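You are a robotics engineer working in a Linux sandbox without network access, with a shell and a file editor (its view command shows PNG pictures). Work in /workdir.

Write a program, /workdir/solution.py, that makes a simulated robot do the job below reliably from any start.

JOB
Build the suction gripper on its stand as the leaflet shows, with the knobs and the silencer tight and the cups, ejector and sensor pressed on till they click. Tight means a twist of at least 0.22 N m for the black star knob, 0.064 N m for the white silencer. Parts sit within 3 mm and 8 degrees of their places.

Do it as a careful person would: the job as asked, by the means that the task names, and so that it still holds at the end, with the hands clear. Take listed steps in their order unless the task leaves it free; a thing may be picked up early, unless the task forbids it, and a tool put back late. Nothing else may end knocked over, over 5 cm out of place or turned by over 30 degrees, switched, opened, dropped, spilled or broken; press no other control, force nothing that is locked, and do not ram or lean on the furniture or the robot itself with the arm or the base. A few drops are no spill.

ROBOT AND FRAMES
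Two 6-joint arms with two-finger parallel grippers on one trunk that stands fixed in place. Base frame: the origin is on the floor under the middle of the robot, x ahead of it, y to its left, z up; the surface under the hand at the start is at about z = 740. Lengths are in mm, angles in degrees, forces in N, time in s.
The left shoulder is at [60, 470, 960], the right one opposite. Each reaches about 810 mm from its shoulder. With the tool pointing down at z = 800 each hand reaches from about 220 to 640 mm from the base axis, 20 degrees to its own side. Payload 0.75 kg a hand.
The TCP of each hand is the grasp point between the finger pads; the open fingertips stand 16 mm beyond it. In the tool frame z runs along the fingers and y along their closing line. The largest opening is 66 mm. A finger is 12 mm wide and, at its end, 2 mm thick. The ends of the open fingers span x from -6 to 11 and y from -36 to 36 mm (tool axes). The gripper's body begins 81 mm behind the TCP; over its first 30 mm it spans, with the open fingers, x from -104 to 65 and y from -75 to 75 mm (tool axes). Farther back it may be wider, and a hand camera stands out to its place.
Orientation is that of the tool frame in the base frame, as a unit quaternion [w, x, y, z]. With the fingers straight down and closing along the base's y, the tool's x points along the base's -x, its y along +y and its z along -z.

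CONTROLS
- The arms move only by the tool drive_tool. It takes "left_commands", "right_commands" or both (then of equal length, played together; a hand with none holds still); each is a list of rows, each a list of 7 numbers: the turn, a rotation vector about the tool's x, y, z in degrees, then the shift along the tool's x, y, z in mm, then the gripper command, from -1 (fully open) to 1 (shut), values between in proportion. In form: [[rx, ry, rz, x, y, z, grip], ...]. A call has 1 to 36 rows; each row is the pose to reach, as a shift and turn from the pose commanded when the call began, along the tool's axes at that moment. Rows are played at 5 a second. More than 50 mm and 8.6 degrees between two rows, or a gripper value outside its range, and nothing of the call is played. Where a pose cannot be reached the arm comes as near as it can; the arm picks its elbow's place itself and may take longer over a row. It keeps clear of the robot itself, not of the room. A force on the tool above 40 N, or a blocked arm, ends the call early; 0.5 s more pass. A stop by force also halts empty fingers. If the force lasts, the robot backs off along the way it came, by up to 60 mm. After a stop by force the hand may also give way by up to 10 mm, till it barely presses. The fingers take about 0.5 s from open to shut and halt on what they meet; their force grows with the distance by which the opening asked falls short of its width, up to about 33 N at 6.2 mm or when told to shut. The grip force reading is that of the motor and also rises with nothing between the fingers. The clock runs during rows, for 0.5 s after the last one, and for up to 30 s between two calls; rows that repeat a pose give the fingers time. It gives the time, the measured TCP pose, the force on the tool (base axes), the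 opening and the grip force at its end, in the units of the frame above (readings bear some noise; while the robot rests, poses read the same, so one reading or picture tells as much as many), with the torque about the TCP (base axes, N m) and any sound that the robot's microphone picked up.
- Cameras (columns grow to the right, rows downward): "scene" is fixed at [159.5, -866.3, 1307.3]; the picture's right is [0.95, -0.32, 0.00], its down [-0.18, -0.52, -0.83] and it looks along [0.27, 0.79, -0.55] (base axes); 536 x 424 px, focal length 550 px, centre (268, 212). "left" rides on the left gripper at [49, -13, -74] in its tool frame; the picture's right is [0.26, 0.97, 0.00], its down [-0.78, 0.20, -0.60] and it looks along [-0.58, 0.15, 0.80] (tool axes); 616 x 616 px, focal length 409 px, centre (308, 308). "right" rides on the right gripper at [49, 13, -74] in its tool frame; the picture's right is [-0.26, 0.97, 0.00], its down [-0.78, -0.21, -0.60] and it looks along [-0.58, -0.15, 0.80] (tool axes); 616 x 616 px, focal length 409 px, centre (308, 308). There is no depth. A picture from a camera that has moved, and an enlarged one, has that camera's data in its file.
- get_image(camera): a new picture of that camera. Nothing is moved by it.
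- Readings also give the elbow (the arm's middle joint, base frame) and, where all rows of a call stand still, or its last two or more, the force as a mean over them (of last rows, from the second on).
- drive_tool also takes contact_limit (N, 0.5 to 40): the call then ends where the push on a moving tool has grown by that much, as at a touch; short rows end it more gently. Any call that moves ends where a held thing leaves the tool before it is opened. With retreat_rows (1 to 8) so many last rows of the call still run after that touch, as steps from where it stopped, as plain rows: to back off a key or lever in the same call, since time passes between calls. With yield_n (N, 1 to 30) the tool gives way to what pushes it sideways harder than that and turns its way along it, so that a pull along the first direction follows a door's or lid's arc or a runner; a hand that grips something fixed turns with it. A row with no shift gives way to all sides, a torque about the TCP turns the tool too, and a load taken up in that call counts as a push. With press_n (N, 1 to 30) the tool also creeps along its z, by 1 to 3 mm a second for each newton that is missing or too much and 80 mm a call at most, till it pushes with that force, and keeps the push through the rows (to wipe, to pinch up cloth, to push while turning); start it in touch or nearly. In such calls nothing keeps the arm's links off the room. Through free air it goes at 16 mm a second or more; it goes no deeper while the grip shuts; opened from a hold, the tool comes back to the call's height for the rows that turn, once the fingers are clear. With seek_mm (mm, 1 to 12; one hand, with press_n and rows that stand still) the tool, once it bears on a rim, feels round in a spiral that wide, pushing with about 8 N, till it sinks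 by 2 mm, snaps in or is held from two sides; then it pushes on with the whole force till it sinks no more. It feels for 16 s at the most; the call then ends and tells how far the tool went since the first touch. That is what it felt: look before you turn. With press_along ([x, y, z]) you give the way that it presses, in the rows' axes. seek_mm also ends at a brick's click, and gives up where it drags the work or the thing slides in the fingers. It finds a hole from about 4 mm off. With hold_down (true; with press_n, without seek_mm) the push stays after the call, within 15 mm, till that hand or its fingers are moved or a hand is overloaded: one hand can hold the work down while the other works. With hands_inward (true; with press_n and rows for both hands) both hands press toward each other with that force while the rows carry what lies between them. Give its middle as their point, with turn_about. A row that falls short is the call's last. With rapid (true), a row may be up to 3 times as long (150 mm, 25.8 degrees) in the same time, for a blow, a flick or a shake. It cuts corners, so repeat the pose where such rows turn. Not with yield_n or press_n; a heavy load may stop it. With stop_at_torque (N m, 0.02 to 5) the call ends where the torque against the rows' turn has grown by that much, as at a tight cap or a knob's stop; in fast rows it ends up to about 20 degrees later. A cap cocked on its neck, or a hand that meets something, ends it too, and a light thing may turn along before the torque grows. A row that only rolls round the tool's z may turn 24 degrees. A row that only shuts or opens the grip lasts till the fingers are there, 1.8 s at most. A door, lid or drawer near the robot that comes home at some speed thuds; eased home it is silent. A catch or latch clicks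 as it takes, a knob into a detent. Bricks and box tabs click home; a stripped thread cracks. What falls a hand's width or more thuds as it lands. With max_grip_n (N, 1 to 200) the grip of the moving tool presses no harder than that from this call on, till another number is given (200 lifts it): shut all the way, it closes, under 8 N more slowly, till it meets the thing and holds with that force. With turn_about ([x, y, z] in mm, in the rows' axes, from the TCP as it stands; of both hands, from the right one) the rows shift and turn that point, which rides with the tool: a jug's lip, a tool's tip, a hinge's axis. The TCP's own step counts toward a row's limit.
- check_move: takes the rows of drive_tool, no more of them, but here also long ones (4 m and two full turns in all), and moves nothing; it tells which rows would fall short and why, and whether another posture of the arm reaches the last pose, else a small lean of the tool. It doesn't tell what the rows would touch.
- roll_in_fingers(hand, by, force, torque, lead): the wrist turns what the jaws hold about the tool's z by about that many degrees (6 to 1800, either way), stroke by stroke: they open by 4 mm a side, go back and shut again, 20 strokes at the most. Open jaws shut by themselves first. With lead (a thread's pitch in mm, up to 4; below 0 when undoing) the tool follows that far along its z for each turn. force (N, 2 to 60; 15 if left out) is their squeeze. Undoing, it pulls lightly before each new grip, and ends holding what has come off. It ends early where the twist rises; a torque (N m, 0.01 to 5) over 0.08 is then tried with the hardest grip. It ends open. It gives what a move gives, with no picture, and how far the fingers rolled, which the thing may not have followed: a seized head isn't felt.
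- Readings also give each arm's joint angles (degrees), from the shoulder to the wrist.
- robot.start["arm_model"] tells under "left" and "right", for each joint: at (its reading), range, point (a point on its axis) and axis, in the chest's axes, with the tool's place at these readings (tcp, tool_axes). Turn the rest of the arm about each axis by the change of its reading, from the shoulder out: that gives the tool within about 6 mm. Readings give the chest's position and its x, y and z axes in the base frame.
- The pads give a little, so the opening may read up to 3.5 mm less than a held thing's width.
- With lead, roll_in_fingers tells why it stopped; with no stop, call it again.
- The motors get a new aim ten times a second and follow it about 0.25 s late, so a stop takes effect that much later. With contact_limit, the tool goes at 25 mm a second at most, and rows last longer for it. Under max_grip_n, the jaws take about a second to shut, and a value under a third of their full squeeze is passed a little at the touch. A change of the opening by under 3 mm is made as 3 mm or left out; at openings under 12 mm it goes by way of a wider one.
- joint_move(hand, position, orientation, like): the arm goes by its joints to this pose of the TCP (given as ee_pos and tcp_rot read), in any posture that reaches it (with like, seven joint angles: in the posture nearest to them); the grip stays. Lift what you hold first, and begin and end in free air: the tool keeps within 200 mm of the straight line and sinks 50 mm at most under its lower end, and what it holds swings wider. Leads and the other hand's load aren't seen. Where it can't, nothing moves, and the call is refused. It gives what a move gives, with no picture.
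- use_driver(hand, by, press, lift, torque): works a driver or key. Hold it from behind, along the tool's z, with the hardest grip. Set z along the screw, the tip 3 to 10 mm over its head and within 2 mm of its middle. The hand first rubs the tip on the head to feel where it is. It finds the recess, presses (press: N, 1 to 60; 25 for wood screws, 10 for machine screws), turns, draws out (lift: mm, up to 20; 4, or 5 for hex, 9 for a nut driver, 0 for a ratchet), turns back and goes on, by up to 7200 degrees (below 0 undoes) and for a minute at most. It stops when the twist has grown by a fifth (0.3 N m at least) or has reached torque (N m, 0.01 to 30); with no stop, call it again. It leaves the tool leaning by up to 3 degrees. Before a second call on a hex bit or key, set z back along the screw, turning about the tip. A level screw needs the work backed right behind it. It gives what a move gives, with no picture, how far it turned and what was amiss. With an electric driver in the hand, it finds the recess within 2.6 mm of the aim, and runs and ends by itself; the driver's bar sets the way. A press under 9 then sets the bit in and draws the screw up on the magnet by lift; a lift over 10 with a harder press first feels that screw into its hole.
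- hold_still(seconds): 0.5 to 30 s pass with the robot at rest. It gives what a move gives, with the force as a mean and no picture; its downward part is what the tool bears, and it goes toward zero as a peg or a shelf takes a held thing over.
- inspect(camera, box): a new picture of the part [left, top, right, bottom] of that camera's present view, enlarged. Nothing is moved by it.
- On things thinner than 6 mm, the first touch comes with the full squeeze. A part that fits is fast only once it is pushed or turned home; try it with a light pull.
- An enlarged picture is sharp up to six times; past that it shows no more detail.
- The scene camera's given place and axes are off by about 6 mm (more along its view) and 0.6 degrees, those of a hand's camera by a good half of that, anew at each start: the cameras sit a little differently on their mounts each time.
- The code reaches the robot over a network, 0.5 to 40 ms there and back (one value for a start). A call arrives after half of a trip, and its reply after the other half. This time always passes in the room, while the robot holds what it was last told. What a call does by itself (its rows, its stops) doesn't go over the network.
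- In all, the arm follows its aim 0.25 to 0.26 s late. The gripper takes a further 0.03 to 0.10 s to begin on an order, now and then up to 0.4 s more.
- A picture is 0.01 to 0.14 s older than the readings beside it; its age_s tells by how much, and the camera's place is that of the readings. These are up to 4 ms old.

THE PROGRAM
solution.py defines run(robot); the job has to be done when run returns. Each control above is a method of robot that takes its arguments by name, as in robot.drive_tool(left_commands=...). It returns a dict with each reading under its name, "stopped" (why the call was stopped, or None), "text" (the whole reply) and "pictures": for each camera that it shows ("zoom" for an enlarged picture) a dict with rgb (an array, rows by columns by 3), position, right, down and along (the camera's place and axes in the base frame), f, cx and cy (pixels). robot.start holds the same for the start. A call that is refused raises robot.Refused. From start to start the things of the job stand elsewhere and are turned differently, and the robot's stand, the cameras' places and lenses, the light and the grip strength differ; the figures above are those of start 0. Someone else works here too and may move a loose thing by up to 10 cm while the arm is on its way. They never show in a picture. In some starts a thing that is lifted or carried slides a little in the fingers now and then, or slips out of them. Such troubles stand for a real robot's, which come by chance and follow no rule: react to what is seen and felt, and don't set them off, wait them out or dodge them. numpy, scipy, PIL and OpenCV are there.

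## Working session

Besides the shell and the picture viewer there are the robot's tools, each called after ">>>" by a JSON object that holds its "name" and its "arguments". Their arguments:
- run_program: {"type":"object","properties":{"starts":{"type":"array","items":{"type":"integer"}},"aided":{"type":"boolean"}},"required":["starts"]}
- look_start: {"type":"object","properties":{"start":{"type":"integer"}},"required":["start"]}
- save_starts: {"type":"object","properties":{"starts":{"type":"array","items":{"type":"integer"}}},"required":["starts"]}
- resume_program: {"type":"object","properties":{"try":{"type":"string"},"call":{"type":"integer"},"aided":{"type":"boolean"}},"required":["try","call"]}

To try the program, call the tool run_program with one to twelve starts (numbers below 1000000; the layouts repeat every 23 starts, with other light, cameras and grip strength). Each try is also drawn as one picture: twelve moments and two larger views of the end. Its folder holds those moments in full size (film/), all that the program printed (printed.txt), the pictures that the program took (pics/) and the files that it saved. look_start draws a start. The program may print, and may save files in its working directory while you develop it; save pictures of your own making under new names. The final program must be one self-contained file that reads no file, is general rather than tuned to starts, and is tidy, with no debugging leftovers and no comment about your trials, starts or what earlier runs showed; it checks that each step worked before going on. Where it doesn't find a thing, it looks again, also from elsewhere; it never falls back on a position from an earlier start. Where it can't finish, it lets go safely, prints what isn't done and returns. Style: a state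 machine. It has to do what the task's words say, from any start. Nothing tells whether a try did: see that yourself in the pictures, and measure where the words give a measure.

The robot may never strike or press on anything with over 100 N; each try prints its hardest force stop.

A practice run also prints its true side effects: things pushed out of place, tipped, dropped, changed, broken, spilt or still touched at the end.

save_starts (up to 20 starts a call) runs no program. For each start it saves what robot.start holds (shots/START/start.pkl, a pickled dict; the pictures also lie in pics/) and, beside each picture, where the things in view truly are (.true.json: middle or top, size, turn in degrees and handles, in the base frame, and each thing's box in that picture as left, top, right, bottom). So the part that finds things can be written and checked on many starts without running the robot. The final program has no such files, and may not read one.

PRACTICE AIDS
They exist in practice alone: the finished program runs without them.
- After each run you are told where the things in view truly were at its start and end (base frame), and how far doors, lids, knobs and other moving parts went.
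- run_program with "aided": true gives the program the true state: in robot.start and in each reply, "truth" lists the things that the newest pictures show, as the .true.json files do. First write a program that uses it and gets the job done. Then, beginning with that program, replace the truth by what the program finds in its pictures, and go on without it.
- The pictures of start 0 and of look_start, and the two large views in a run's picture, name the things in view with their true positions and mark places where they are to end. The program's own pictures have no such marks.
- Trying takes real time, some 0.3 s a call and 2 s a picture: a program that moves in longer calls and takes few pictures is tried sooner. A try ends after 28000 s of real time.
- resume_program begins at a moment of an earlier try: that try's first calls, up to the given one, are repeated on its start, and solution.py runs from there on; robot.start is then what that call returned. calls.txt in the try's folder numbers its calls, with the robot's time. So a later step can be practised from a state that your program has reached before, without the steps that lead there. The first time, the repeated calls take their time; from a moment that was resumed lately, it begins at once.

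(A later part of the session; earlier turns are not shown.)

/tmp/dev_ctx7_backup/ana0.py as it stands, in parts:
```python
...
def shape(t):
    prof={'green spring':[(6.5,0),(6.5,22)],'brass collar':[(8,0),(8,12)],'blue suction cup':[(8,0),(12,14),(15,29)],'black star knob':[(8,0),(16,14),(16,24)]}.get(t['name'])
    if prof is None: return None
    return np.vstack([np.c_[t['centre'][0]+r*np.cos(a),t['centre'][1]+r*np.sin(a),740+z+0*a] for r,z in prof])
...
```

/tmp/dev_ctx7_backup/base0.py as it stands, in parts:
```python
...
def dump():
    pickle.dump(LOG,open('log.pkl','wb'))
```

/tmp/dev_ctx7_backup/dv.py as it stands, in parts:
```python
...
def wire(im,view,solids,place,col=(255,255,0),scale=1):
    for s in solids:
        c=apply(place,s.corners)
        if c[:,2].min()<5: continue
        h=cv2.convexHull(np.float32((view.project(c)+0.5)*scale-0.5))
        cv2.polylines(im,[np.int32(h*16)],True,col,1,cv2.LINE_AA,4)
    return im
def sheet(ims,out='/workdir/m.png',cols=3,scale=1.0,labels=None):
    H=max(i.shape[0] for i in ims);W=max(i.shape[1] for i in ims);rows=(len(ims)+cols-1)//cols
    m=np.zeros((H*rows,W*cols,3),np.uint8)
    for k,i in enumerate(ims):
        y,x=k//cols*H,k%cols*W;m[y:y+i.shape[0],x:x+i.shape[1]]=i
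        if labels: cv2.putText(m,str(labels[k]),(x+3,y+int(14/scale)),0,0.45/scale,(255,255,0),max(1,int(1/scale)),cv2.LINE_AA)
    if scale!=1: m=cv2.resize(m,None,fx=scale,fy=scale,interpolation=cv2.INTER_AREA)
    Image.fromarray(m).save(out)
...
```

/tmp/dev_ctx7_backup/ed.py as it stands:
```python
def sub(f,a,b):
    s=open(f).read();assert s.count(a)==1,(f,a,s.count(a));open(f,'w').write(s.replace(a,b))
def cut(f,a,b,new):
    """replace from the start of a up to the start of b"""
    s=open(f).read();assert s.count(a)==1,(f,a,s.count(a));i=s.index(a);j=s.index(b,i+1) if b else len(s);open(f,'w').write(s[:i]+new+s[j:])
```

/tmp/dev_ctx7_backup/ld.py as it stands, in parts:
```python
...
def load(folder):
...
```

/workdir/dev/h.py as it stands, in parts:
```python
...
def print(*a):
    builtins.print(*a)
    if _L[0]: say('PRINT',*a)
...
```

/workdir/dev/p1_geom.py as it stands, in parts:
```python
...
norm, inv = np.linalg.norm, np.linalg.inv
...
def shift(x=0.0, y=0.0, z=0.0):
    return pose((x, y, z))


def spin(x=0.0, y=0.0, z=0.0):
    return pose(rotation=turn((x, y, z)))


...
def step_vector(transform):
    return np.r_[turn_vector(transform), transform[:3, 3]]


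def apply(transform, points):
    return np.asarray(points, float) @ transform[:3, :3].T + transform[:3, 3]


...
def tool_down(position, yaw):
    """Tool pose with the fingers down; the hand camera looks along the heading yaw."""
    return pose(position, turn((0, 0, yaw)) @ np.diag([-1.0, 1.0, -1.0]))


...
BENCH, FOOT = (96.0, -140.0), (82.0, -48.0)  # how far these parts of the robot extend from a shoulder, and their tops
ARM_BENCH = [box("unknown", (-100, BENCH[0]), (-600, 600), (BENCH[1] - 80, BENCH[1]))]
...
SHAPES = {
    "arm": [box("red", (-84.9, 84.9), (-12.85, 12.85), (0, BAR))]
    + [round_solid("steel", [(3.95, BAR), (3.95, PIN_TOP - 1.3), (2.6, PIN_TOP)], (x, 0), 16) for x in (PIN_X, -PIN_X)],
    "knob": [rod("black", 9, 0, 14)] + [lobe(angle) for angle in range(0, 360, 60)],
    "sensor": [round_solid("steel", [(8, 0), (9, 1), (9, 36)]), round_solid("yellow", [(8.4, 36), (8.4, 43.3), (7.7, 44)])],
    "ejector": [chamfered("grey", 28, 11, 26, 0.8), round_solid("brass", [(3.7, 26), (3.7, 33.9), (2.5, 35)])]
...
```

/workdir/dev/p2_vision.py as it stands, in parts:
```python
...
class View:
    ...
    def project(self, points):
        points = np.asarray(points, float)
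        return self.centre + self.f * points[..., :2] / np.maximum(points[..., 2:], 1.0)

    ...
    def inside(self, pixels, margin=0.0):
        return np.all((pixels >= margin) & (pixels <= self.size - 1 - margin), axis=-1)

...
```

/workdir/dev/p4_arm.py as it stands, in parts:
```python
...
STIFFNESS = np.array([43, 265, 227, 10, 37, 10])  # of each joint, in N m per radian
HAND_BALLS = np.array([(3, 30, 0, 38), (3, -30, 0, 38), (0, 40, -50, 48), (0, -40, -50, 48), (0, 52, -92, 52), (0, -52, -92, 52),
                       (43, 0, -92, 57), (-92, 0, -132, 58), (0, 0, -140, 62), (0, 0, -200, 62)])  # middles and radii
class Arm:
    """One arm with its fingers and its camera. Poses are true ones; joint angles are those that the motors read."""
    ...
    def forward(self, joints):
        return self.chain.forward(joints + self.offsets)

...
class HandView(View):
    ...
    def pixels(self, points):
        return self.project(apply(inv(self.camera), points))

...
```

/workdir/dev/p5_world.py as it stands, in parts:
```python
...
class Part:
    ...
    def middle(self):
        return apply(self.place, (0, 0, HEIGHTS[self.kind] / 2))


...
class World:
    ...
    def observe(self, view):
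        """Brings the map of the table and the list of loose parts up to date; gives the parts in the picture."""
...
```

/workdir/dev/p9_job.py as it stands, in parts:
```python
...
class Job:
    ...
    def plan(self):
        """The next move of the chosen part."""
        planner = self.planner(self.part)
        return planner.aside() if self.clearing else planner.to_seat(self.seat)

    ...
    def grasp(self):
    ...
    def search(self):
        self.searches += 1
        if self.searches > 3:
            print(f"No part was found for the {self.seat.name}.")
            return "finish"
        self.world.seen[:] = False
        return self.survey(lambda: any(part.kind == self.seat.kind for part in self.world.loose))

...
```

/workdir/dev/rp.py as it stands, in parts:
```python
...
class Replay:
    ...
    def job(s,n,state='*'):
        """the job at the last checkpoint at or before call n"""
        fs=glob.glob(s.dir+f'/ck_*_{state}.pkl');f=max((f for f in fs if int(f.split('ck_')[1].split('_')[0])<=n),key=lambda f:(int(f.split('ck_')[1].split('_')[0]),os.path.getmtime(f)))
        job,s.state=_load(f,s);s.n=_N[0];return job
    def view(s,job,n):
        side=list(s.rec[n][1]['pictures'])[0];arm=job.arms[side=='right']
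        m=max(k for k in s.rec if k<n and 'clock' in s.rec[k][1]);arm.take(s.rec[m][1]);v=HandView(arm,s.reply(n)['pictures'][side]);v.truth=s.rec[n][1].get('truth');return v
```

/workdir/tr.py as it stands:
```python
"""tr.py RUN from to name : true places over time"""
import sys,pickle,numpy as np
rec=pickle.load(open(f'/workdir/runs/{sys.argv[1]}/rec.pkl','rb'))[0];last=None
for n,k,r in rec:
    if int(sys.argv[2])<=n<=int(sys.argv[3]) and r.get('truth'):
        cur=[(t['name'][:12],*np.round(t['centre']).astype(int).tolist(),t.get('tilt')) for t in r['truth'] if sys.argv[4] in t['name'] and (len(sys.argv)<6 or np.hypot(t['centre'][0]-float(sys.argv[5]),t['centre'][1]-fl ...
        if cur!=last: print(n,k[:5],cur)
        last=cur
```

View /workdir/m.png

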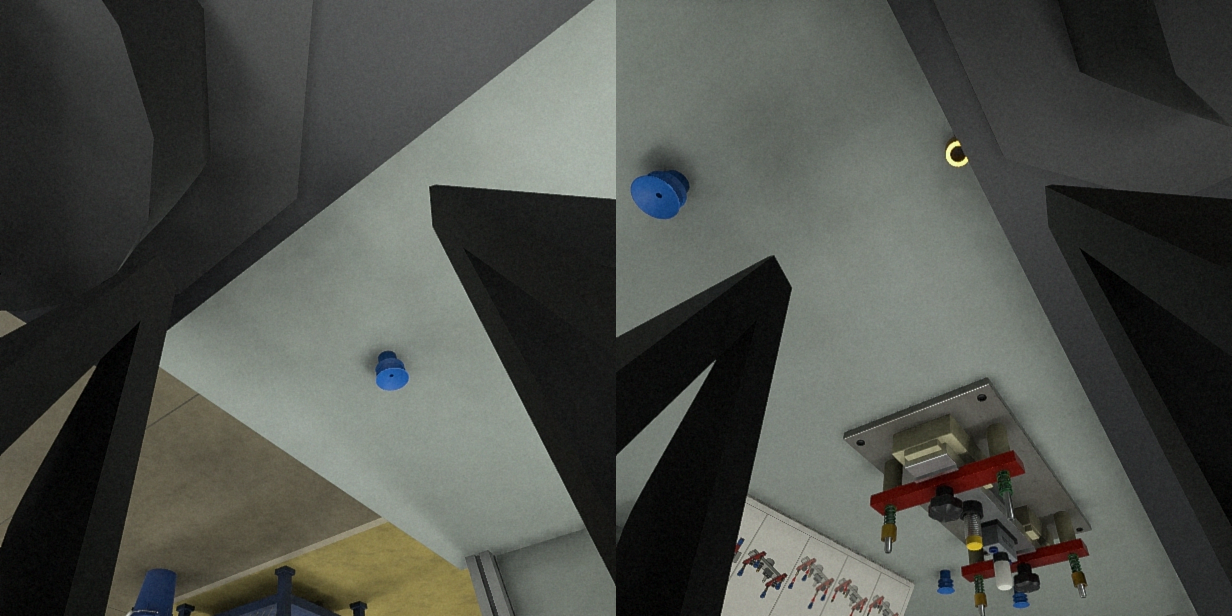

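```bash
cd /workdir; cat dev/h.py; cat dev/mk.sh; cat dev/x4.py; python3 - <<'E'
import json,glob
for i in range(20):
    t=json.load(open(glob.glob(f'shots/{i}/pics/*scene*.true.json')[0]))
    items=t if isinstance(t,list) else t.get('things',t)
    if i==0: print(str(items)[:600])
E
```

```text
# ================= dev harness
import resource,builtins,pickle,time,io,os,sys,traceback
np.set_printoptions(precision=1,suppress=True,linewidth=170)
_L=[None];_N=[0];_NOTES=[];_LAST={}
def say(*a):
    s=' '.join(f'{x:.2f}' if isinstance(x,float) else str(x) for x in a)
    if _L[0]: _L[0].write('      '+s+'\n');_L[0].flush()
    else: print('      '+s)
def print(*a):
    builtins.print(*a)
    if _L[0]: say('PRINT',*a)
def note(tag,view,fit):
    say(tag,'sup',fit.support,'n',fit.count,'err',fit.error,'sd',fit.spread.round(2).tolist())
    if hasattr(fit,'marks'):
        _NOTES.append((_N[0],tag,view.project(apply(fit.place,fit.marks[0])).astype('f4'),fit.marks[3]))
class _P(pickle.Pickler):
    def persistent_id(s,o):
        if isinstance(o,type) and globals().get(o.__name__) is o: return o.__name__
        if isinstance(o,_R): return '@robot'
class _U(pickle.Unpickler):
    def persistent_load(s,i): return s.robot if i=='@robot' else globals()[i]
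class _R:
    def __init__(s,robot): s.r=robot;s.start=robot.start;s.Refused=robot.Refused;s.rec=[];s.job=None
    def __getattr__(s,k):
        f=getattr(s.r,k)
        def call(**kw):
            r=f(**kw);_N[0]+=1;_LAST['r']=r
            if r.get('truth'): _LAST['truth']=r['truth']
            s.rec.append((_N[0],k,{a:({c:{x:y for x,y in p.items() if x!='rgb'} for c,p in b.items()} if a=='pictures' else b) for a,b in r.items()}))
            side=kw.get('hand') or kw.get('camera') or ('left' if 'left_commands' in kw else 'right')
            o={a:(len(b) if a.endswith('commands') else b) for a,b in kw.items() if a not in('hand','camera','press_along','rapid','stop_at_torque')}
            ex=[l for l in r['text'].split('\n') if l.strip() and not l.startswith(('left_','right_','clock','chest','left joints allow','right joints allow','stops so far','stopped in'))] if k!='get_image' else []
            if _L[0] and 'clock' not in r: _L[0].write(f'  {_N[0]} pic {side[0]}\n')
            elif _L[0]:
                _L[0].write(f"  {_N[0]} {r['clock']:.0f}s {k[:5]} {side[0]} {' '.join(f'{a[:7]}={b}' for a,b in o.items())} p{r[side+'_ee_pos']} F{r.get(side+'_mean force',r[side+'_wrist_force'])} M{r[side+'_moment']} w{r[side+'_grip_width']} g{r[side+'_finger_force']} {r['stopped'] or ''} {' | '.join(ex)}\n");_L[0].flush()
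            return r
        return call
def _save(job,state):
    sights,job.world.sights=job.world.sights,[];reps=[a.reply for a in job.arms]
    for a in job.arms: a.reply={k:v for k,v in a.reply.items() if k!='pictures'}
    with open(f'ck_{_N[0]}_{state}.pkl','wb') as f: _P(f).dump((job,state,_N[0]))
    job.world.sights=sights
def _load(path,robot):
    u=_U(open(path,'rb'));u.robot=robot;job,state,_N[0]=u.load();job.world.bench=shift(60,0,960);return job,state
def run(robot):
    R=_R(robot);_L[0]=open('log.txt','w')
    SETUP(robot)
    if RESUME and robot.start['clock']>0:
        job,state=_load(RESUME,R)
        for a in job.arms: a.unsnapped=getattr(a,'unsnapped',False)
        for k,v in dict(searches=0,failed_state=None,misses=[],to_go=None).items(): setattr(job,k,getattr(job,k,v))
        R.start=pickle.load(open(os.path.dirname(RESUME)+'/start.pkl','rb'))
    else: job,state=Job(R),'locate_stand'
    pickle.dump(R.start,open('start.pkl','wb'))
    try:
        while state not in('done','stop','give_up') and not STOP(job,state):
            _L[0].write(f"{state} {job.seat.name if job.seat else ''} @{_N[0]}\n")
            if state not in('locate_stand','calibrate','survey'): _save(job,state)
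            if state=='grasp': m=job.move;say('move',m.arm.side,'lean',m.grasp.lean,'w',m.grasp.width,m.openings,'pad',m.grasp.pad,'cost',float(m.cost),'seated',m.seated,'at',job.part.middle)
            state=job.step(state)
        _save(job,state)
    except Exception: print(traceback.format_exc()[-900:])
    finally: pickle.dump((R.rec,_NOTES),open('rec.pkl','wb'))
    print(state,_N[0],len(job.world.fitted),'cpu',round(time.process_time()),'MB',resource.getrusage(0).ru_maxrss//1024)
#!/bin/bash
# mk.sh [RESUME checkpoint] [extra file]
cd /workdir/dev; cat p[0-9]_*.py h.py > ../solution.py
echo "RESUME='$1'" >> ../solution.py
echo "def STOP(job,state): return False" >> ../solution.py
echo "def SETUP(robot): pass" >> ../solution.py
[ -n "$2" ] && cat $2 >> ../solution.py
python3 -c "import ast;ast.parse(open('/workdir/solution.py').read())"
PATIENCE=4
[{'name': 'green spring', 'centre': [282.0, 51.0, 751.0], 'size': [13.0, 13.0, 22.0], 'yaw': 8.0, 'tilt': 0, 'foot_top_z': [740.0, 762.0], 'box': [176, 186, 184, 198]}, {'name': 'red cross arm', 'centre': [293.0, 291.0, 769.0], 'size': [26.0, 170.0, 58.0], 'yaw': 178.0, 'tilt': 0, 'foot_top_z': [740.0, 798.0], 'box': [155, 109, 176, 161]}, {'name': 'red cross arm', 'centre': [439.0, -327.0, 769.0], 'size': [26.0, 170.0, 58.0], 'yaw': 88.0, 'tilt': 0, 'foot_top_z': [740.0, 798.0], 'box': [279, 266, 393, 324]}, {'name': 'green spring', 'centre': [383.0, 207.0, 751.0], 'size': [13.0, 13.0, 22.0],
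```

```bash
cd /workdir/dev; cat > x7.py <<'E'
import re
def run(robot):
    out=[]
    a=Arm(robot,'right');T0=a.chain.forward(a.joints)
    def probe(T,g):
        rows=[[*map(float,step_vector(inv(T0)@X)),g] for X in (shift(x=120,z=150)@T,shift(x=40,z=20)@T,T)]
        return robot.check_move(right_commands=rows)['text']
    for g in (-1.0,0.3):
      for lean,yaw in ((30,0),(45,0),(60,0),(45,15),(45,30),(45,45),(45,-20),(60,90),(20,0),(-45,180)):
        for x in (200,190,185,180,175,170,160):
            T=tool_down((x,-413,747),yaw)@spin(y=lean)@shift(-2.5,0,-11.5)
            t=probe(T,g);out.append((g,lean,yaw,x,t))
    pickle.dump(out,open('probe.pkl','wb'))
    for o in out[:7]: builtins.print(o[:4],o[4][:250])
E
./mk.sh "" x7.py
```

```text
(no output)
```

>>> {"name": "run_program", "arguments": {"starts": [9], "aided": true}}

```text
start 9: the program ran to its end; ended at 2 s after 140 calls; force stops 0; side effects: none; picture: runs/041_start9/film.png
truly, at the start (base frame, mm): green spring middle [484.0, 128.0, 751.0], turned -178.0 degrees; red cross arm middle [278.0, 315.0, 769.0], turned 76.0 degrees; red cross arm middle [372.0, -262.0, 769.0], turned 111.0 degrees; green spring middle [239.0, -110.0, 751.0], turned -141.0 degrees; brass collar middle [477.0, 244.0, 746.0], turned 43.0 degrees; brass collar middle [379.0, 196.0, 746.0], turned 49.0 degrees; brass collar middle [519.0, -215.0, 746.0], turned 126.0 degrees; green spring middle [492.0, 23.0, 751.0], turned -173.0 degrees; blue suction cup middle [441.0, 328.0, 754.0], turned 117.0 degrees; blue suction cup middle [524.0, 201.0, 754.0], turned -49.0 degrees; black star knob middle [482.0, -77.0, 753.0], turned -130.0 degrees; blue suction cup middle [548.0, -278.0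, 754.0], turned 22.0 degrees; blue suction cup middle [369.0, -492.0, 754.0], turned 75.0 degrees; grey vacuum ejector middle [529.0, 351.0, 751.0], turned 162.0 degrees; black star knob middle [618.0, -261.0, 753.0], turned 76.0 degrees; white silencer middle [466.0, -341.0, 749.0], turned 104.0 degrees
truly, at the end (base frame, mm): green spring middle [484.0, 128.0, 751.0], turned -178.0 degrees; red cross arm middle [278.0, 315.0, 769.0], turned 76.0 degrees; red cross arm middle [372.0, -262.0, 769.0], turned 111.0 degrees; green spring middle [239.0, -110.0, 751.0], turned -141.0 degrees; brass collar middle [477.0, 244.0, 746.0], turned 43.0 degrees; brass collar middle [379.0, 196.0, 746.0], turned 49.0 degrees; brass collar middle [519.0, -215.0, 746.0], turned 126.0 degrees; green spring middle [492.0, 23.0, 751.0], turned -173.0 degrees; blue suction cup middle [441.0, 328.0, 754.0], turned 117.0 degrees; blue suction cup middle [524.0, 201.0, 754.0], turned -49.0 degrees; black star knob middle [482.0, -77.0, 753.0], turned -130.0 degrees; blue suction cup middle [548.0, -278.0, 754.0], turned 22.0 degrees; blue suction cup middle [369.0, -492.0, 754.0], turned 75.0 degrees; grey vacuum ejector middle [529.0, 351.0, 751.0], turned 162.0 degrees; black star knob middle [618.0, -261.0, 753.0], turned 76.0 degrees; white silencer middle [466.0, -341.0, 749.0], turned 104.0 degrees
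(-1.0, 30, 0, 200) every row is in reach
(-1.0, 30, 0, 190) every row is in reach
(-1.0, 30, 0, 185) every row is in reach
(-1.0, 30, 0, 180) every row is in reach
(-1.0, 30, 0, 175) every row is in reach
(-1.0, 30, 0, 170) right hand would fall short: row 3 (row 3: the arm would meet the robot's body; short by 4.0 mm and 0.0 degrees; no clear posture reaches the last pose from here; it does with the tool turned by [0.0, 15.0, 0.0] degrees about the base axes)
(-1.0, 30, 0, 160) right hand would fall short: row 3 (row 3: the arm would meet the robot's body; short by 17.0 mm and 0.0 degrees; no clear posture reaches the last pose from here)
```

```bash
cd /workdir; python3 - <<'E'
import pickle,re,collections
o=pickle.load(open('runs/041_start9/probe.pkl','rb'))
d=collections.defaultdict(list)
for g,l,y,x,t in o:
    m=re.search(r'row 3: ([^;]*); short by ([\d.]+)',t)
    d[g,l,y].append(f"{x}:{'ok' if 'every' in t else (m.group(2)+m.group(1)[-4:] if m else t[:60])}")
for k,v in d.items(): print(k,*v)
E
python3 tr.py 040_start9 0 745 collar 185 -413 60 | head; ls runs | grep -v start
```

```text
(-1.0, 30, 0) 200:ok 190:ok 185:ok 180:ok 175:ok 170:4.0body 160:17.0body
(-1.0, 45, 0) 200:ok 190:ok 185:ok 180:ok 175:ok 170:ok 160:10.0body
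(-1.0, 60, 0) 200:ok 190:ok 185:ok 180:ok 175:ok 170:ok 160:ok
(-1.0, 45, 15) 200:ok 190:ok 185:ok 180:ok 175:4.0body 170:13.0body 160:27.0body
(-1.0, 45, 30) 200:ok 190:ok 185:7.0body 180:12.0body 175:19.0body 170:26.0body 160:39.0body
(-1.0, 45, 45) 200:ok 190:13.0body 185:18.0body 180:24.0body 175:29.0body 170:36.0body 160:right hand would fall short: row 2, 3 (row 2: the arm would 
(-1.0, 45, -20) 200:ok 190:ok 185:ok 180:ok 175:10.0body 170:17.0body 160:31.0body
(-1.0, 60, 90) 200:right hand would fall short: row 2, 3 (row 2: the arm would  190:right hand would fall short: row 2, 3 (row 2: the arm would  185:right hand would fall short: row 2, 3 (row 2: the arm would  180:right hand would fall short: row 2, 3 (row 2: the arm would  175:right hand would fall short: row 2, 3 (row 2: the arm would  170:right hand would fall short: row 2, 3 (row 2: the arm would  160:right hand would fall short: row 2, 3 (row 2: the arm would 
(-1.0, 20, 0) 200:ok 190:ok 185:ok 180:ok 175:ok 170:8.0body 160:20.0body
(-1.0, -45, 180) 200:right hand would fall short: row 1, 2, 3 (row 1: joint 6 at  190:right hand would fall short: row 1, 2, 3 (row 1: joint 6 at  185:right hand would fall short: row 1, 2, 3 (row 1: joint 6 at  180:right hand would fall short: row 1, 2, 3 (row 1: joint 6 at  175:right hand would fall short: row 1, 2, 3 (row 1: joint 6 at  170:right hand would fall short: row 1, 2, 3 (row 1: joint 6 at  160:right hand would fall short: row 1, 2, 3 (row 1: joint 6 at 
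(0.3, 30, 0) 200:ok 190:ok 185:ok 180:ok 175:ok 170:4.0body 160:17.0body
(0.3, 45, 0) 200:ok 190:ok 185:ok 180:ok 175:ok 170:ok 160:10.0body
(0.3, 60, 0) 200:ok 190:ok 185:ok 180:ok 175:ok 170:ok 160:ok
(0.3, 45, 15) 200:ok 190:ok 185:ok 180:ok 175:4.0body 170:13.0body 160:27.0body
(0.3, 45, 30) 200:ok 190:ok 185:7.0body 180:12.0body 175:19.0body 170:26.0body 160:39.0body
(0.3, 45, 45) 200:ok 190:13.0body 185:18.0body 180:24.0body 175:29.0body 170:36.0body 160:right hand would fall short: row 2, 3 (row 2: the arm would 
(0.3, 45, -20) 200:ok 190:ok 185:ok 180:ok 175:10.0body 170:17.0body 160:31.0body
(0.3, 60, 90) 200:right hand would fall short: row 2, 3 (row 2: the arm would  190:right hand would fall short: row 2, 3 (row 2: the arm would  185:right hand would fall short: row 2, 3 (row 2: the arm would  180:right hand would fall short: row 2, 3 (row 2: the arm would  175:right hand would fall short: row 2, 3 (row 2: the arm would  170:right hand would fall short: row 2, 3 (row 2: the arm would  160:right hand would fall short: row 2, 3 (row 2: the arm would 
(0.3, 20, 0) 200:ok 190:ok 185:ok 180:ok 175:ok 170:8.0body 160:20.0body
(0.3, -45, 180) 200:right hand would fall short: row 1, 2, 3 (row 1: joint 6 at  190:right hand would fall short: row 1, 2, 3 (row 1: joint 6 at  185:right hand would fall short: row 1, 2, 3 (row 1: joint 6 at  180:right hand would fall short: row 1, 2, 3 (row 1: joint 6 at  175:right hand would fall short: row 1, 2, 3 (row 1: joint 6 at  170:right hand would fall short: row 1, 2, 3 (row 1: joint 6 at  160:right hand would fall short: row 1, 2, 3 (row 1: joint 6 at 
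1 drive []
6 get_i [('brass collar', 185, -413, 746, 0)]
8 get_i []
33 get_i [('brass collar', 185, -413, 746, 0)]
35 get_i []
37 get_i [('brass collar', 185, -413, 746, 0)]
47 get_i []
603 get_i [('brass collar', 185, -413, 746, 0)]
613 get_i []
723 get_i [('brass collar', 185, -413, 746, 0)]
```

```bash
cd /workdir/dev; ls ../runs/*/probe.pkl; cat > t69.py <<'E'
from rp import *
import dv,re
R=Replay('040_start9');job=R.job(741,'approach');a=job.arms[1]
data=[]
for f in glob.glob('/workdir/runs/*/probe.pkl'):
    o=pickle.load(open(f,'rb'))
    for e in o:
        if len(e)==5:
            g,lean,yaw,x,t=e
            if g>0 or lean<0: continue
            T=tool_down((x,-413,747),yaw)@spin(y=lean)@shift(-2.5,0,-11.5)
            bad='every' not in t
        elif len(e)==3 and np.shape(e[0])==(4,4):
            T,j,t=e
            if 'row 1' in t: continue
            bad='every' not in t
        else: continue
        if bad and 'body' not in t: continue
        data.append((T,bad,f[-22:-10]))
print(len(data),sum(d[1] for d in data),set(d[2] for d in data))
Ts=np.array([d[0] for d in data]);bad=np.array([d[1] for d in data])
def gap(B):
    x,y,z=np.moveaxis(Ts[...,:3,:3]@B[:,:3].T+Ts[...,:3,3:]-a.chain.shoulder[:,None],-2,0)
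    return (np.minimum.reduce([np.hypot(np.maximum(out-e,0),np.maximum(z-top,0)) for out,(e,top) in((x,BENCH),(np.hypot(x,y),FOOT))])-B[:,3])
B=HAND_BALLS.astype(float)
for b,z,r in ((30,0,38),(37,0,28),(37,-5,29),(37,-8,30),(37,-10,32),(38,-6,28)):
    B[:2]=[(0,b,z,r),(0,-b,z,r)];g=gap(B).min(1)
    print(b,z,r,'bad but clear',np.sort(g[bad&(g>0)]).round(),'ok but blocked',(~bad&(g<0)).sum(),'worst margin',np.sort(g[bad])[-6:].round(1))
E
python3 t69.py
```

```text
../runs/032_start0/probe.pkl
../runs/041_start9/probe.pkl
627 150 {'s/032_start0', 's/041_start9'}
30 0 38 bad but clear [3. 6.] ok but blocked 51 worst margin [-5.7 -4.1 -4.1 -3.8  2.8  5.6]
37 0 28 bad but clear [ 1.  3.  3.  5.  6. 12.] ok but blocked 34 worst margin [ 0.5  2.8  3.1  5.4  5.9 11.9]
37 -5 29 bad but clear [ 2.  2.  3.  6.  8.  9. 13.] ok but blocked 33 worst margin [ 2.4  2.8  5.6  8.2  8.5 13.3]
37 -8 30 bad but clear [ 2.  3.  3.  4.  7.  9. 10. 14.] ok but blocked 32 worst margin [ 3.2  3.7  6.8  9.4  9.9 13.8]
37 -10 32 bad but clear [ 2.  2.  3.  4.  6.  9.  9. 13.] ok but blocked 33 worst margin [ 2.8  3.6  6.4  8.9  9.5 12.8]
38 -6 28 bad but clear [ 0.  2.  3.  3.  4.  7. 10. 10. 14.] ok but blocked 31 worst margin [ 3.3  3.7  7.2  9.9 10.3 14.1]
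```

```bash
cd /workdir/dev; cat >> t69.py <<'E'
res=[]
for x0 in (-3,0,3,6):
 for b in (30,33,36,39):
  for z in (-8,-4,0,4,8):
   for r in (26,28,30,32,34):
    B[:2]=[(x0,b,z,r),(x0,-b,z,r)];g=gap(B).min(1)
    res.append((round(float(np.clip(g[bad],0,None).sum()),1),int((~bad&(g<0)).sum()),x0,b,z,r,round(float(g[bad].max()),1)))
for rr in (26,28,30,32,34):
    print(sorted([q for q in res if q[5]==rr])[:4])
E
python3 t69.py | tail -5
```

```text
[(10.6, 45, 6, 39, 8, 26, 7.7), (11.9, 44, 6, 36, 8, 26, 7.7), (13.0, 41, 3, 39, 8, 26, 9.8), (13.4, 40, 3, 36, 8, 26, 9.8)]
[(8.6, 47, 6, 36, 8, 28, 5.7), (8.6, 49, 6, 39, 8, 28, 5.7), (10.2, 44, 0, 39, 8, 28, 6.6), (10.2, 47, 6, 33, 8, 28, 5.7)]
[(6.6, 51, 6, 33, 8, 30, 3.7), (6.6, 54, 6, 36, 8, 30, 3.7), (6.6, 56, 6, 39, 8, 30, 3.7), (7.3, 46, -3, 39, 8, 30, 3.2)]
[(3.9, 52, -3, 39, 8, 32, 2.8), (4.4, 56, 6, 33, 8, 32, 2.8), (4.4, 59, 6, 36, 8, 32, 2.8), (4.4, 61, 6, 39, 8, 32, 2.8)]
[(2.8, 55, -3, 39, 8, 34, 2.8), (2.8, 59, 6, 30, 8, 34, 2.8), (2.8, 61, 6, 33, 8, 34, 2.8), (2.8, 62, 6, 36, 8, 34, 2.8)]
```

```bash
cd /workdir/dev; cat >> t69.py <<'E'
B[:2]=[(0,37,0,26),(0,-37,0,26)];G=gap(B);g=G.min(1)
for i in np.flatnonzero(bad&(g>0)): print(g[i].round(1),G[i].argmin(),Ts[i,:3,3].round(),Ts[i,:3,0].round(2),Ts[i,:3,1].round(2),Ts[i,:3,2].round(2),data[i][2])
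res=[]
for x0 in (-3,0,3,6):
 for b in (34,37):
  for z in (4,8,12,16):
   for r in (16,18,20,22,24,26):
    for r2,z2 in ((26,0),(30,-15),(34,-20),(38,-25)):
      C=np.vstack([[(x0,b,z,r),(x0,-b,z,r),(0,37,z2,r2),(0,-37,z2,r2)],B[2:]]);g=gap(C).min(1)
      T=tool_down((172,-413,747),0)@spin(y=45)@shift(-2.5,0,-11.5)
      if (apply(T,C[:4,:3])[:,0]-156-C[:4,3]).min()>0:
        res.append((round(float(np.clip(g[bad],0,None).sum()),1),int((~bad&(g<0)).sum()),x0,b,z,r,r2,z2,round(float(g[bad].max()),1)))
print(*sorted(res)[:8],sep='\n')
E
python3 t69.py | tail -18
```

```text
30 0 38 bad but clear [3. 6.] ok but blocked 51 worst margin [-5.7 -4.1 -4.1 -3.8  2.8  5.6]
37 0 28 bad but clear [ 1.  3.  3.  5.  6. 12.] ok but blocked 34 worst margin [ 0.5  2.8  3.1  5.4  5.9 11.9]
37 -5 29 bad but clear [ 2.  2.  3.  6.  8.  9. 13.] ok but blocked 33 worst margin [ 2.4  2.8  5.6  8.2  8.5 13.3]
37 -8 30 bad but clear [ 2.  3.  3.  4.  7.  9. 10. 14.] ok but blocked 32 worst margin [ 3.2  3.7  6.8  9.4  9.9 13.8]
37 -10 32 bad but clear [ 2.  2.  3.  4.  6.  9.  9. 13.] ok but blocked 33 worst margin [ 2.8  3.6  6.4  8.9  9.5 12.8]
38 -6 28 bad but clear [ 0.  2.  3.  3.  4.  7. 10. 10. 14.] ok but blocked 31 worst margin [ 3.3  3.7  7.2  9.9 10.3 14.1]
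[(10.6, 45, 6, 39, 8, 26, 7.7), (11.9, 44, 6, 36, 8, 26, 7.7), (13.0, 41, 3, 39, 8, 26, 9.8), (13.4, 40, 3, 36, 8, 26, 9.8)]
[(8.6, 47, 6, 36, 8, 28, 5.7), (8.6, 49, 6, 39, 8, 28, 5.7), (10.2, 44, 0, 39, 8, 28, 6.6), (10.2, 47, 6, 33, 8, 28, 5.7)]
[(6.6, 51, 6, 33, 8, 30, 3.7), (6.6, 54, 6, 36, 8, 30, 3.7), (6.6, 56, 6, 39, 8, 30, 3.7), (7.3, 46, -3, 39, 8, 30, 3.2)]
[(3.9, 52, -3, 39, 8, 32, 2.8), (4.4, 56, 6, 33, 8, 32, 2.8), (4.4, 59, 6, 36, 8, 32, 2.8), (4.4, 61, 6, 39, 8, 32, 2.8)]
[(2.8, 55, -3, 39, 8, 34, 2.8), (2.8, 59, 6, 30, 8, 34, 2.8), (2.8, 61, 6, 33, 8, 34, 2.8), (2.8, 62, 6, 36, 8, 34, 2.8)]
7.9 0 [ 162. -474.  945.] [-0.75 -0.38 -0.55] [-0.46  0.89  0.  ] [ 0.49  0.25 -0.84] s/032_start0
2.5 1 [ 213. -594.  840.] [-0.09  0.71  0.7 ] [0.99 0.12 0.  ] [-0.09  0.7  -0.71] s/032_start0
0.1 2 [ 179. -474.  893.] [ 0.87 -0.43 -0.22] [-0.45 -0.9   0.  ] [-0.2   0.1  -0.97] s/032_start0
2.8 3 [ 230. -588.  812.] [0.3  0.91 0.29] [ 0.95 -0.32  0.  ] [ 0.09  0.28 -0.96] s/032_start0
5.1 1 [ 194. -384.  819.] [-0.71  0.13  0.69] [0.18 0.98 0.  ] [-0.68  0.12 -0.72] s/032_start0
13.9 0 [ 183. -558.  864.] [-0.02 -0.71 -0.71] [-1.    0.03  0.  ] [ 0.02  0.71 -0.71] s/032_start0
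7.4 0 [ 190. -557.  853.] [ 0.24 -0.71 -0.66] [-0.95 -0.31  0.  ] [-0.21  0.63 -0.75] s/032_start0Traceback (most recent call last):
  File "/workdir/dev/t69.py", line 50, in <module>
    print(*sorted(res)[:8],sep='\n')
    ~~~~~^^^^^^^^^^^^^^^^^^^^^^^^^^^
TypeError: print() got an unexpected keyword argument 'sep'
```

```bash
cd /workdir/dev; python3 - <<'E'
from ed import *
sub('p4_arm.py','[(3, 30, 0, 38), (3, -30, 0, 38),','[(0, 37, 0, 26), (0, -37, 0, 26),')
E
cat p6_find.py; ./mk.sh "" x4.py; cat dv.py
```

```text
# ---------------------------------------------------------------- finding the loose parts

# The materials that give the parts away, in the order of the search, with the least area of a patch in mm^2.
CLUES = {"red": (600, ["arm"]), "blue": (200, ["cup"]), "grey": (300, ["ejector"]), "black": (60, ["knob", "silencer"]),
         "brass": (40, ["sensor", "collar"]), "green": (50, ["spring"])}
LYING = ("sensor", "silencer", "ejector")  # these are more likely to lie than to stand


def background(view, mask):
    """The look of a plain surface that fills most of a mask, spread smoothly over the picture."""
    small, mask = (cv2.resize(np.float32(image), None, fx=1 / 8, fy=1 / 8, interpolation=cv2.INTER_AREA)
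                   for image in (view.looks, mask))
    ground = np.median(small[mask >= min(0.99, mask.max())], axis=0)
    for width, tolerance in ((10, (0.06, 0.07, 0.12)), (6, (0.025, 0.03, 0.05))):
        weight = np.float32((mask > 0.99) & np.all(abs(small - ground) < tolerance, axis=-1))[..., None]
        total = cv2.GaussianBlur(small * weight, (0, 0), width) + 1e-3 * ground
        ground = total / (cv2.GaussianBlur(weight, (0, 0), width)[..., None] + 1e-3)
    return cv2.resize(ground, tuple(view.size))


def material_scores(looks):
    """For each material, how much each pixel looks like it (1) or not (-1), given its difference from the ground."""
    def ramp(values, low, high):
        return np.clip(2 * (values - low) / (high - low) - 1, -1, 1)

    red, yellow, light = cv2.split(looks)
    plain = ramp(np.hypot(red, yellow), 0.26, 0.16)
    rules = {
        "red": [ramp(red - yellow, 0.05, 0.35), ramp(red, 0.25, 0.55)],
        "blue": [ramp(yellow, -0.3, -0.55), ramp(red, -0.1, -0.25)],
        "navy": [ramp(yellow, -0.08, -0.25), ramp(red, -0.35, -0.2)],
        "green": [ramp(red, -0.02, -0.11), ramp(yellow, -0.12, -0.02)],
        "brass": [ramp(yellow, 0.14, 0.32), ramp(yellow - red, -0.1, 0.1), ramp(red, -0.05, 0.05)],
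        "black": [ramp(light, -0.1, -0.2), plain],
        "white": [ramp(red + 0.6 * light, 0.0, 0.04), plain],
        "steel": [ramp(red + 0.3 * yellow + 0.15 * abs(light), 0.012, 0.04), plain, ramp(light, -0.4, -0.3)],
        "grey": [ramp(0.4 * np.minimum(red, 0.03) - yellow, 0.02, 0.06), plain, ramp(light, -0.3, -0.2)],
    }
    scores = {material: np.minimum.reduce(terms) for material, terms in rules.items()}
    glare = np.minimum.reduce([ramp(light, 0.03, 0.07), ramp(yellow + red, 0.04, 0.1), np.full_like(light, 0.6)])
    shade = np.minimum.reduce([ramp(light, -0.04, -0.1), ramp(red - yellow, 0.0, 0.03), plain, np.full_like(light, 0.3)])
    return dict(scores, yellow=scores["brass"], brass=np.maximum(scores["brass"], glare),
                unknown=np.maximum(scores["brass"], 0.5),
                grey=np.maximum(scores["grey"], shade),
                green=cv2.morphologyEx(scores["green"], cv2.MORPH_CLOSE, np.ones((7, 7))))


def level_frame(part):
    """A level frame at a part's middle, given in the part."""
    return inv(part.place) @ pose(part.middle)


class Finder:
    """Searches a hand's picture for the parts that rest on the table or on the stand's plate."""

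    def __init__(self, view, world):
        self.view, self.world = view, world
        load = [] if view.arm.load is None else [(SHAPES[view.arm.load.kind], view.tool @ view.arm.load.place)]
        self.things = view.bodies(world.furniture() + load)
        fingers, (_, stand), *rest = self.things
        self.free = ~view.hidden([fingers, (STAND[1:], stand), *rest], 3)
        self.plate = view.hidden([(STAND[:1], stand)], 0)
        grid = np.stack(np.meshgrid(*map(np.arange, view.size)), axis=-1)
        self.near = world.in_range(view.on_level(grid, TABLE + 10), 15)
        self.looks = view.looks - background(view, self.free & self.near & ~self.plate)
        self.looks[self.plate] = (view.looks - background(view, self.free & self.plate))[self.plate]
        self.bare = np.all(abs(self.looks) < (0.03, 0.04, 0.13), axis=-1) & self.free
        self.scores = {material: score * self.free for material, score in material_scores(self.looks).items()}

    def compare(self, kind, places, reach):
        """Shifts each candidate place to where the picture shows its materials best; gives the best of them all."""
        view, solids = self.view, SHAPES[kind]
        materials = list(dict.fromkeys(solid.material for solid in solids))
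        middles = np.array([apply(place, (0, 0, HEIGHTS[kind] / 2)) for place in places])
        to_camera = inv(view.camera)
        centre, depth = view.pixels(middles.mean(0)), apply(to_camera, middles.mean(0))[2]
        zoom = min(1.0, (0.5 if kind == "arm" else 1.0) * depth / view.f)
        outlines = [[(view.project(apply(to_camera @ place, solid.corners)) - centre) * zoom for solid in solids]
                    for place in places]
        half = int(min(200, max(abs(points).max() for outline in outlines for points in outline))) + 2
        border = int(reach * view.f / depth * zoom) + 1
        warp, size = np.c_[np.eye(2) * zoom, half + border - centre * zoom], (2 * (half + border) + 1,) * 2
        scores = cv2.warpAffine(cv2.merge([self.scores[material] for material in materials]), warp, size)
        best = (-np.inf,)
        for place, middle, outline in zip(places, middles, outlines):
            sketch = np.zeros((2 * half + 1, 2 * half + 1, len(materials)), np.float32)
            centres = np.array([apply(place, solid.corners.mean(0)) for solid in solids])
            for index in np.argsort(centres[:, 2] - 0.1 * apply(to_camera, centres)[:, 2]):
                colour = [float(material == solids[index].material) for material in materials]
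                cv2.fillConvexPoly(sketch, cv2.convexHull(np.int32((outline[index] + half) * 16)), colour, shift=4)
            _, merit, _, corner = cv2.minMaxLoc(cv2.matchTemplate(scores, sketch, cv2.TM_CCORR))
            if merit > best[0]:
                best = merit, sketch.sum(2), corner, place, middle
        merit, sketch, (left, top), place, middle = best
        free = cv2.warpAffine(np.float32(self.free), warp, size)[top:top + len(sketch), left:left + len(sketch)]
        moved = view.on_level(view.pixels(middle) + (np.array([left, top]) - border) / zoom, middle[2])
        part, shown = Part(kind, shift(*moved - middle) @ place), (free * sketch).sum()
        part.merit, part.match, part.shown = merit / zoom ** 2, merit / max(shown, 1.0), shown / max(sketch.sum(), 1.0)
        return part

    def explain(self, kind, clue, pixel):
        """The resting pose of a kind of part that best explains a patch of its telling material."""
        marks = [solid.corners.mean(0) for solid in SHAPES[kind] if solid.material.replace("yellow", "brass") == clue]
        floors = [TABLE] + [TABLE + PLATE] * bool(self.world.off_plate(self.view.on_level(pixel, TABLE + PLATE + 6)) < 0)
        options = []
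        for floor, (index, rest) in itertools.product(floors, enumerate(RESTS[kind])):
            period = dict(PERIODS, knob=60).get(kind, 1) if abs(rest[2, 2]) > 0.9 else 180 if kind in REVERSIBLE else 360
            places = []
            for yaw in range(0, period, 6 if kind == "arm" else 15):
                mark = apply(spin(z=yaw) @ rest, np.mean(marks, axis=0))
                places.append(shift(*self.view.on_level(pixel, floor + mark[2]) - mark) @ spin(z=yaw) @ rest)
            part = self.compare(kind, places, 50 if kind == "arm" else 10)
            if (self.world.off_plate(part.middle) < 0) == (floor > TABLE) and self.world.in_range(part.middle):
                part.rest = index
                options.append(part)
        return options

    def refine(self, part):
        """Fits a part's outline to the edges in the picture, and rates how well they bear it out."""
        view = self.view
        rocking = 6.0 if part.rest and part.kind in ("arm", "knob", "cup") else 0.4
        guess = inv(view.camera) @ part.place
        reach = np.clip(2.5 * view.f / guess[2, 3], 4, 12) * (2 if part.kind == "arm" else 1)
        fit = Fit(view, SHAPES[part.kind], guess, [rocking, rocking, 10, 6, 6, 1.5], self.things,
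                  (reach, reach * 0.6, 3, 2), level_frame(part), spacing=3.0)
        part.place, part.support = view.camera @ fit.place, fit.support
        sight = view.camera[:3, 3] - part.middle
        part.doubt = norm(sight) ** 2 / sight[2] / (part.shown * max(fit.support, 0.1))
        return fit.support - 0.3 * min(fit.error, 2)

    def identify(self, clue, pixel):
        """The part that a patch of a telling material belongs to, if any."""
        options = [part for kind in CLUES[clue][1] for part in self.explain(kind, clue, pixel)]
        most = max([part.merit for part in options], default=0)
        rated = []
        for part in options:
            usual = part.rest == (part.kind in LYING)
            whole = part.shown > (0.45 if usual and part.kind == "arm" else 0.7 if usual else 0.85)
            if part.merit > (0.4 if usual else 0.6) * most and part.match > 0.2:
                rating = self.refine(part) + 0.6 * part.merit / most + usual * min(part.doubt, 600) / 1500
                rated.append((rating, len(rated), part if whole and part.support > 0.45 else None))
        return max(rated)[2] if rated else None

    def is_gone(self, part):
        """Whether the picture shows the bare ground where a part was."""
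        sight = self.view.camera[:3, 3] - part.middle
        if norm(sight) > min(640, 1.8 * sight[2]) or not self.view.inside(self.view.pixels(part.middle), 10):
            return False
        covered = self.view.hidden(self.view.bodies([part.body])[1:], 0)
        empty = self.bare & (abs(self.looks[..., 2]) < 0.06)
        return empty[covered].sum() > 0.8 * max(covered.sum(), 1) and self.compare(part.kind, [part.place], 7).match < 0

    def search(self):
        view, found, taken = self.view, [], np.zeros_like(self.free)
        for clue, (least, _) in CLUES.items():
            patches = cv2.morphologyEx(np.uint8((self.scores[clue] > 0.35) & self.near), cv2.MORPH_CLOSE, np.ones((5, 5)))
            for _ in range(2):
                _, labels, stats, centres = cv2.connectedComponentsWithStats(patches & ~taken)
                for label in 1 + np.argsort(-stats[1:, 4])[:12]:
                    sight = view.camera[:3, 3] - view.on_level(centres[label], TABLE + 10)
                    area = stats[label, 4] * (norm(sight) / view.f) ** 2
                    plausible = norm(sight) < min(700, 1.9 * sight[2]) and least < area < 3000 + 20 * least
                    part = self.identify(clue, centres[label]) if plausible else None
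                    if part:
                        covered = view.hidden(view.bodies([part.body])[1:], 3)
                        around = (cv2.dilate(np.uint8(covered), np.ones((21, 21))) > covered) & self.free & ~taken
                    if part and self.bare[around].sum() > 0.45 * around.sum():
                        found.append(part)
                        taken |= covered
                        for score in self.scores.values():
                            score[covered] = np.minimum(score[covered], 0)
                    else:
                        patches[labels == label] = 0
        return found
import sys,pickle,json,glob,os
_D=os.path.dirname(os.path.abspath(__file__))
for _f in sorted(glob.glob(_D+'/p[0-9]_*.py')): exec(compile(open(_f).read(),_f,'exec'))
from PIL import Image
np.set_printoptions(precision=2,suppress=True,linewidth=170)
def draw(view,bodies,fit=None,scale=1,spacing=3.0):
    im=cv2.resize(view.rgb,None,fx=scale,fy=scale,interpolation=cv2.INTER_CUBIC)
    if fit is not None and hasattr(fit,'marks'):
        pts,_,_,good=fit.marks
    else:
        pts=view.outline(bodies,spacing)[0];good=np.ones(len(pts),bool)
    for u,g in zip(view.project(apply(bodies[0][1],pts)),good):
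        cv2.circle(im,tuple(np.int32(((u+0.5)*scale-0.5)*16)),12,(0,255,0) if g else (255,0,255),-1,cv2.LINE_AA,4)
    return im
def wire(im,view,solids,place,col=(255,255,0),scale=1):
    for s in solids:
        c=apply(place,s.corners)
        if c[:,2].min()<5: continue
        h=cv2.convexHull(np.float32((view.project(c)+0.5)*scale-0.5))
        cv2.polylines(im,[np.int32(h*16)],True,col,1,cv2.LINE_AA,4)
    return im
def sheet(ims,out='/workdir/m.png',cols=3,scale=1.0,labels=None):
    H=max(i.shape[0] for i in ims);W=max(i.shape[1] for i in ims);rows=(len(ims)+cols-1)//cols
    m=np.zeros((H*rows,W*cols,3),np.uint8)
    for k,i in enumerate(ims):
        y,x=k//cols*H,k%cols*W;m[y:y+i.shape[0],x:x+i.shape[1]]=i
        if labels: cv2.putText(m,str(labels[k]),(x+3,y+int(14/scale)),0,0.45/scale,(255,255,0),max(1,int(1/scale)),cv2.LINE_AA)
    if scale!=1: m=cv2.resize(m,None,fx=scale,fy=scale,interpolation=cv2.INTER_AREA)
    Image.fromarray(m).save(out)
def multifit(scene,P0,sig,views,reaches=(8,5,3,2,2),spacing=5.0,verbose=True):
    """scene(P,k)-> bodies for view k (first is fitted). P0 dict of arrays; sig dict of prior sigmas. keys ending in #k belong to view k"""
    keys=list(sig);P={k:np.array(v,float) for k,v in P0.items()}
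    sizes=[P[k].size for k in keys];off=np.r_[0,np.cumsum(sizes)]
    x0=np.concatenate([P[k].ravel() for k in keys]);s=np.concatenate([np.broadcast_to(sig[k],P[k].shape).ravel() for k in keys])
    def un(x):
        Q=dict(P)
        for i,k in enumerate(keys): Q[k]=x[off[i]:off[i+1]].reshape(P[k].shape)
        return Q
    owner=np.concatenate([np.full(n,int(k.split('#')[1]) if '#' in k else -1) for k,n in zip(keys,sizes)])
    x=x0.copy()
    def pix(Q,k,src):
        so,pl=scene(Q,k)[0]
        allc=np.vstack([t.corners for t in so]);o=np.r_[0,np.cumsum([len(t.corners) for t in so])][src[:,0].astype(int)]
        X=allc[o+src[:,1].astype(int)]*(1-src[:,3:])+allc[o+src[:,2].astype(int)]*src[:,3:]
        return views[k].project(apply(pl,X))
    for reach in reaches:
        M=[]
        Q=un(x)
        for k,v in enumerate(views):
            b=scene(Q,k);pts,n,c=v.outline(b,spacing)
            if len(pts)<5: M.append(None);continue
            u=v.project(apply(b[0][1],pts));o,cl=v.edges(u,n,c,reach);M.append((v.sources.copy(),n,(u*n).sum(1)+o,cl))
        ks=[k for k in range(len(views)) if M[k] is not None]
        def res(x,only=None):
            Q=un(x);return {k:M[k][2]-(pix(Q,k,M[k][0])*M[k][1]).sum(1) for k in ks if only is None or only<0 or only==k}
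        r0=res(x);J={k:np.zeros((len(r0[k]),len(x))) for k in ks}
        for i in range(len(x)):
            d=np.zeros(len(x));d[i]=1e-2
            for k,r in res(x+d,owner[i]).items(): J[k][:,i]=(r0[k]-r)/1e-2
        J=np.vstack([J[k] for k in ks]);r=np.concatenate([r0[k] for k in ks]);cl=np.concatenate([M[k][3] for k in ks]);dx=np.zeros(len(x))
        for sc in np.geomspace(max(reach/2,.6),max(reach/6,.6),8):
            m=r-J@dx;w=cl/(1+(m/sc)**2)**2/(1+sc**2)
            H=(J.T*w)@J+np.diag(1/s**2);dx=np.linalg.solve(H,J.T@(w*r)-(x-x0)/s**2)
        x=x+dx;m=r-J@dx
        if verbose: print('reach',reach,'n',len(r),'good',np.mean((abs(m)<1.3)&(cl>.3)).round(2),'med',np.median(abs(m)).round(2))
    return un(x),un(np.sqrt(np.diag(np.linalg.inv(H))))
MOUNT={'left':pose((48.4,-13,-74),turn((-31.12,-24.0,72.5))),'right':pose((48.4,13,-73.8),turn((-25.63,-33.37,100.87)))}
```

```bash
cd /workdir/dev; cat > t70.py <<'E'
from rp import *
import dv
dv.say=dv.note=lambda *a:None
R=Replay('040_start9');job=R.job(741,'approach');p=job.part;w=job.world
m=job.plan();print(m and (m.grasp.lean,m.cost,m.seated,m.openings))
w.loose=[q for q in w.loose if q.kind!='ejector'];m=job.plan();print(m and (m.grasp.lean,m.cost,m.seated,m.openings))
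ims=[]
for n in [n for n in sorted(R.rec) if R.rec[n][0]=='get_image' and (n<45 or n>715)]:
    v=R.view(job,n);px=v.pixels((182,-364,751))
    if v.inside(px,-5) and v.arm.side=='right':
        j2=R.job(741,'approach');j2.world.loose=[];f=j2.world.observe(v)
        f=[q for q in f if q.middle[0]<210]
        print(n,px,[(q.kind,q.middle.round().tolist(),round(q.doubt),round(q.support,2),round(q.shown,2),round(q.match,2)) for q in f])
        im=v.rgb.astype(np.uint8).copy();wire(im,v,ARM_BENCH,inv(v.camera)@w.bench@shift(z=0),(255,0,255))
        for x in (156,):
            for z in (820,740):
                P=np.array([(x,y,z) for y in range(-600,0,10)]);C=apply(inv(v.camera),P)
                for u in v.project(C[C[:,2]>30]): cv2.circle(im,tuple(np.int32(u)),1,(255,0,255) if z>800 else (0,255,255),-1)
        for q in f: wire(im,v,SHAPES[q.kind],inv(v.camera)@q.place)
        if any(q.kind!='collar' for q in f) or len(ims)<2: ims.append(im)
sheet(ims[:6],scale=0.75)
E
python3 t70.py
```

```text
(np.int64(38), np.float32(7.237669), False, [23.0, 30.0])
(np.int64(38), np.float32(5.85752), False, [30.0, 30.0])
33 [421.34  64.38] [('collar', [180.0, -414.0, 746.0], 558, 0.77, np.float32(1.0), np.float32(0.68))]
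37 [304.51 159.6 ] [('collar', [180.0, -414.0, 746.0], 471, 0.9, np.float32(1.0), np.float32(0.66))]
721 [395.19 102.14] [('ejector', [181.0, -359.0, 751.0], 623, 0.62, np.float32(0.76), np.float32(0.42)), ('ejector', [181.0, -418.0, 751.0], 621, 0.65, np.float32(0.74), np.float32(0.46))]
723 [365.79 220.23] []
725 [384.68 105.92] [('collar', [180.0, -414.0, 746.0], 443, 0.91, np.float32(1.0), np.float32(0.67))]
729 [400.98 105.27] [('ejector', [182.0, -359.0, 751.0], 624, 0.64, np.float32(0.75), np.float32(0.46)), ('ejector', [182.0, -417.0, 751.0], 566, 0.73, np.float32(0.74), np.float32(0.43))]
731 [371.88 221.84] []
733 [366.6  118.95] [('collar', [180.0, -414.0, 746.0], 477, 0.79, np.float32(1.0), np.float32(0.61))]
737 [405.21 104.8 ] [('ejector', [182.0, -364.0, 751.0], 636, 0.63, np.float32(0.75), np.float32(0.43)), ('ejector', [181.0, -423.0, 751.0], 638, 0.65, np.float32(0.73), np.float32(0.45))]
739 [370.62 215.34] []
741 [385.81 100.21] [('collar', [181.0, -414.0, 746.0], 511, 0.69, np.float32(1.0), np.float32(0.58))]
```

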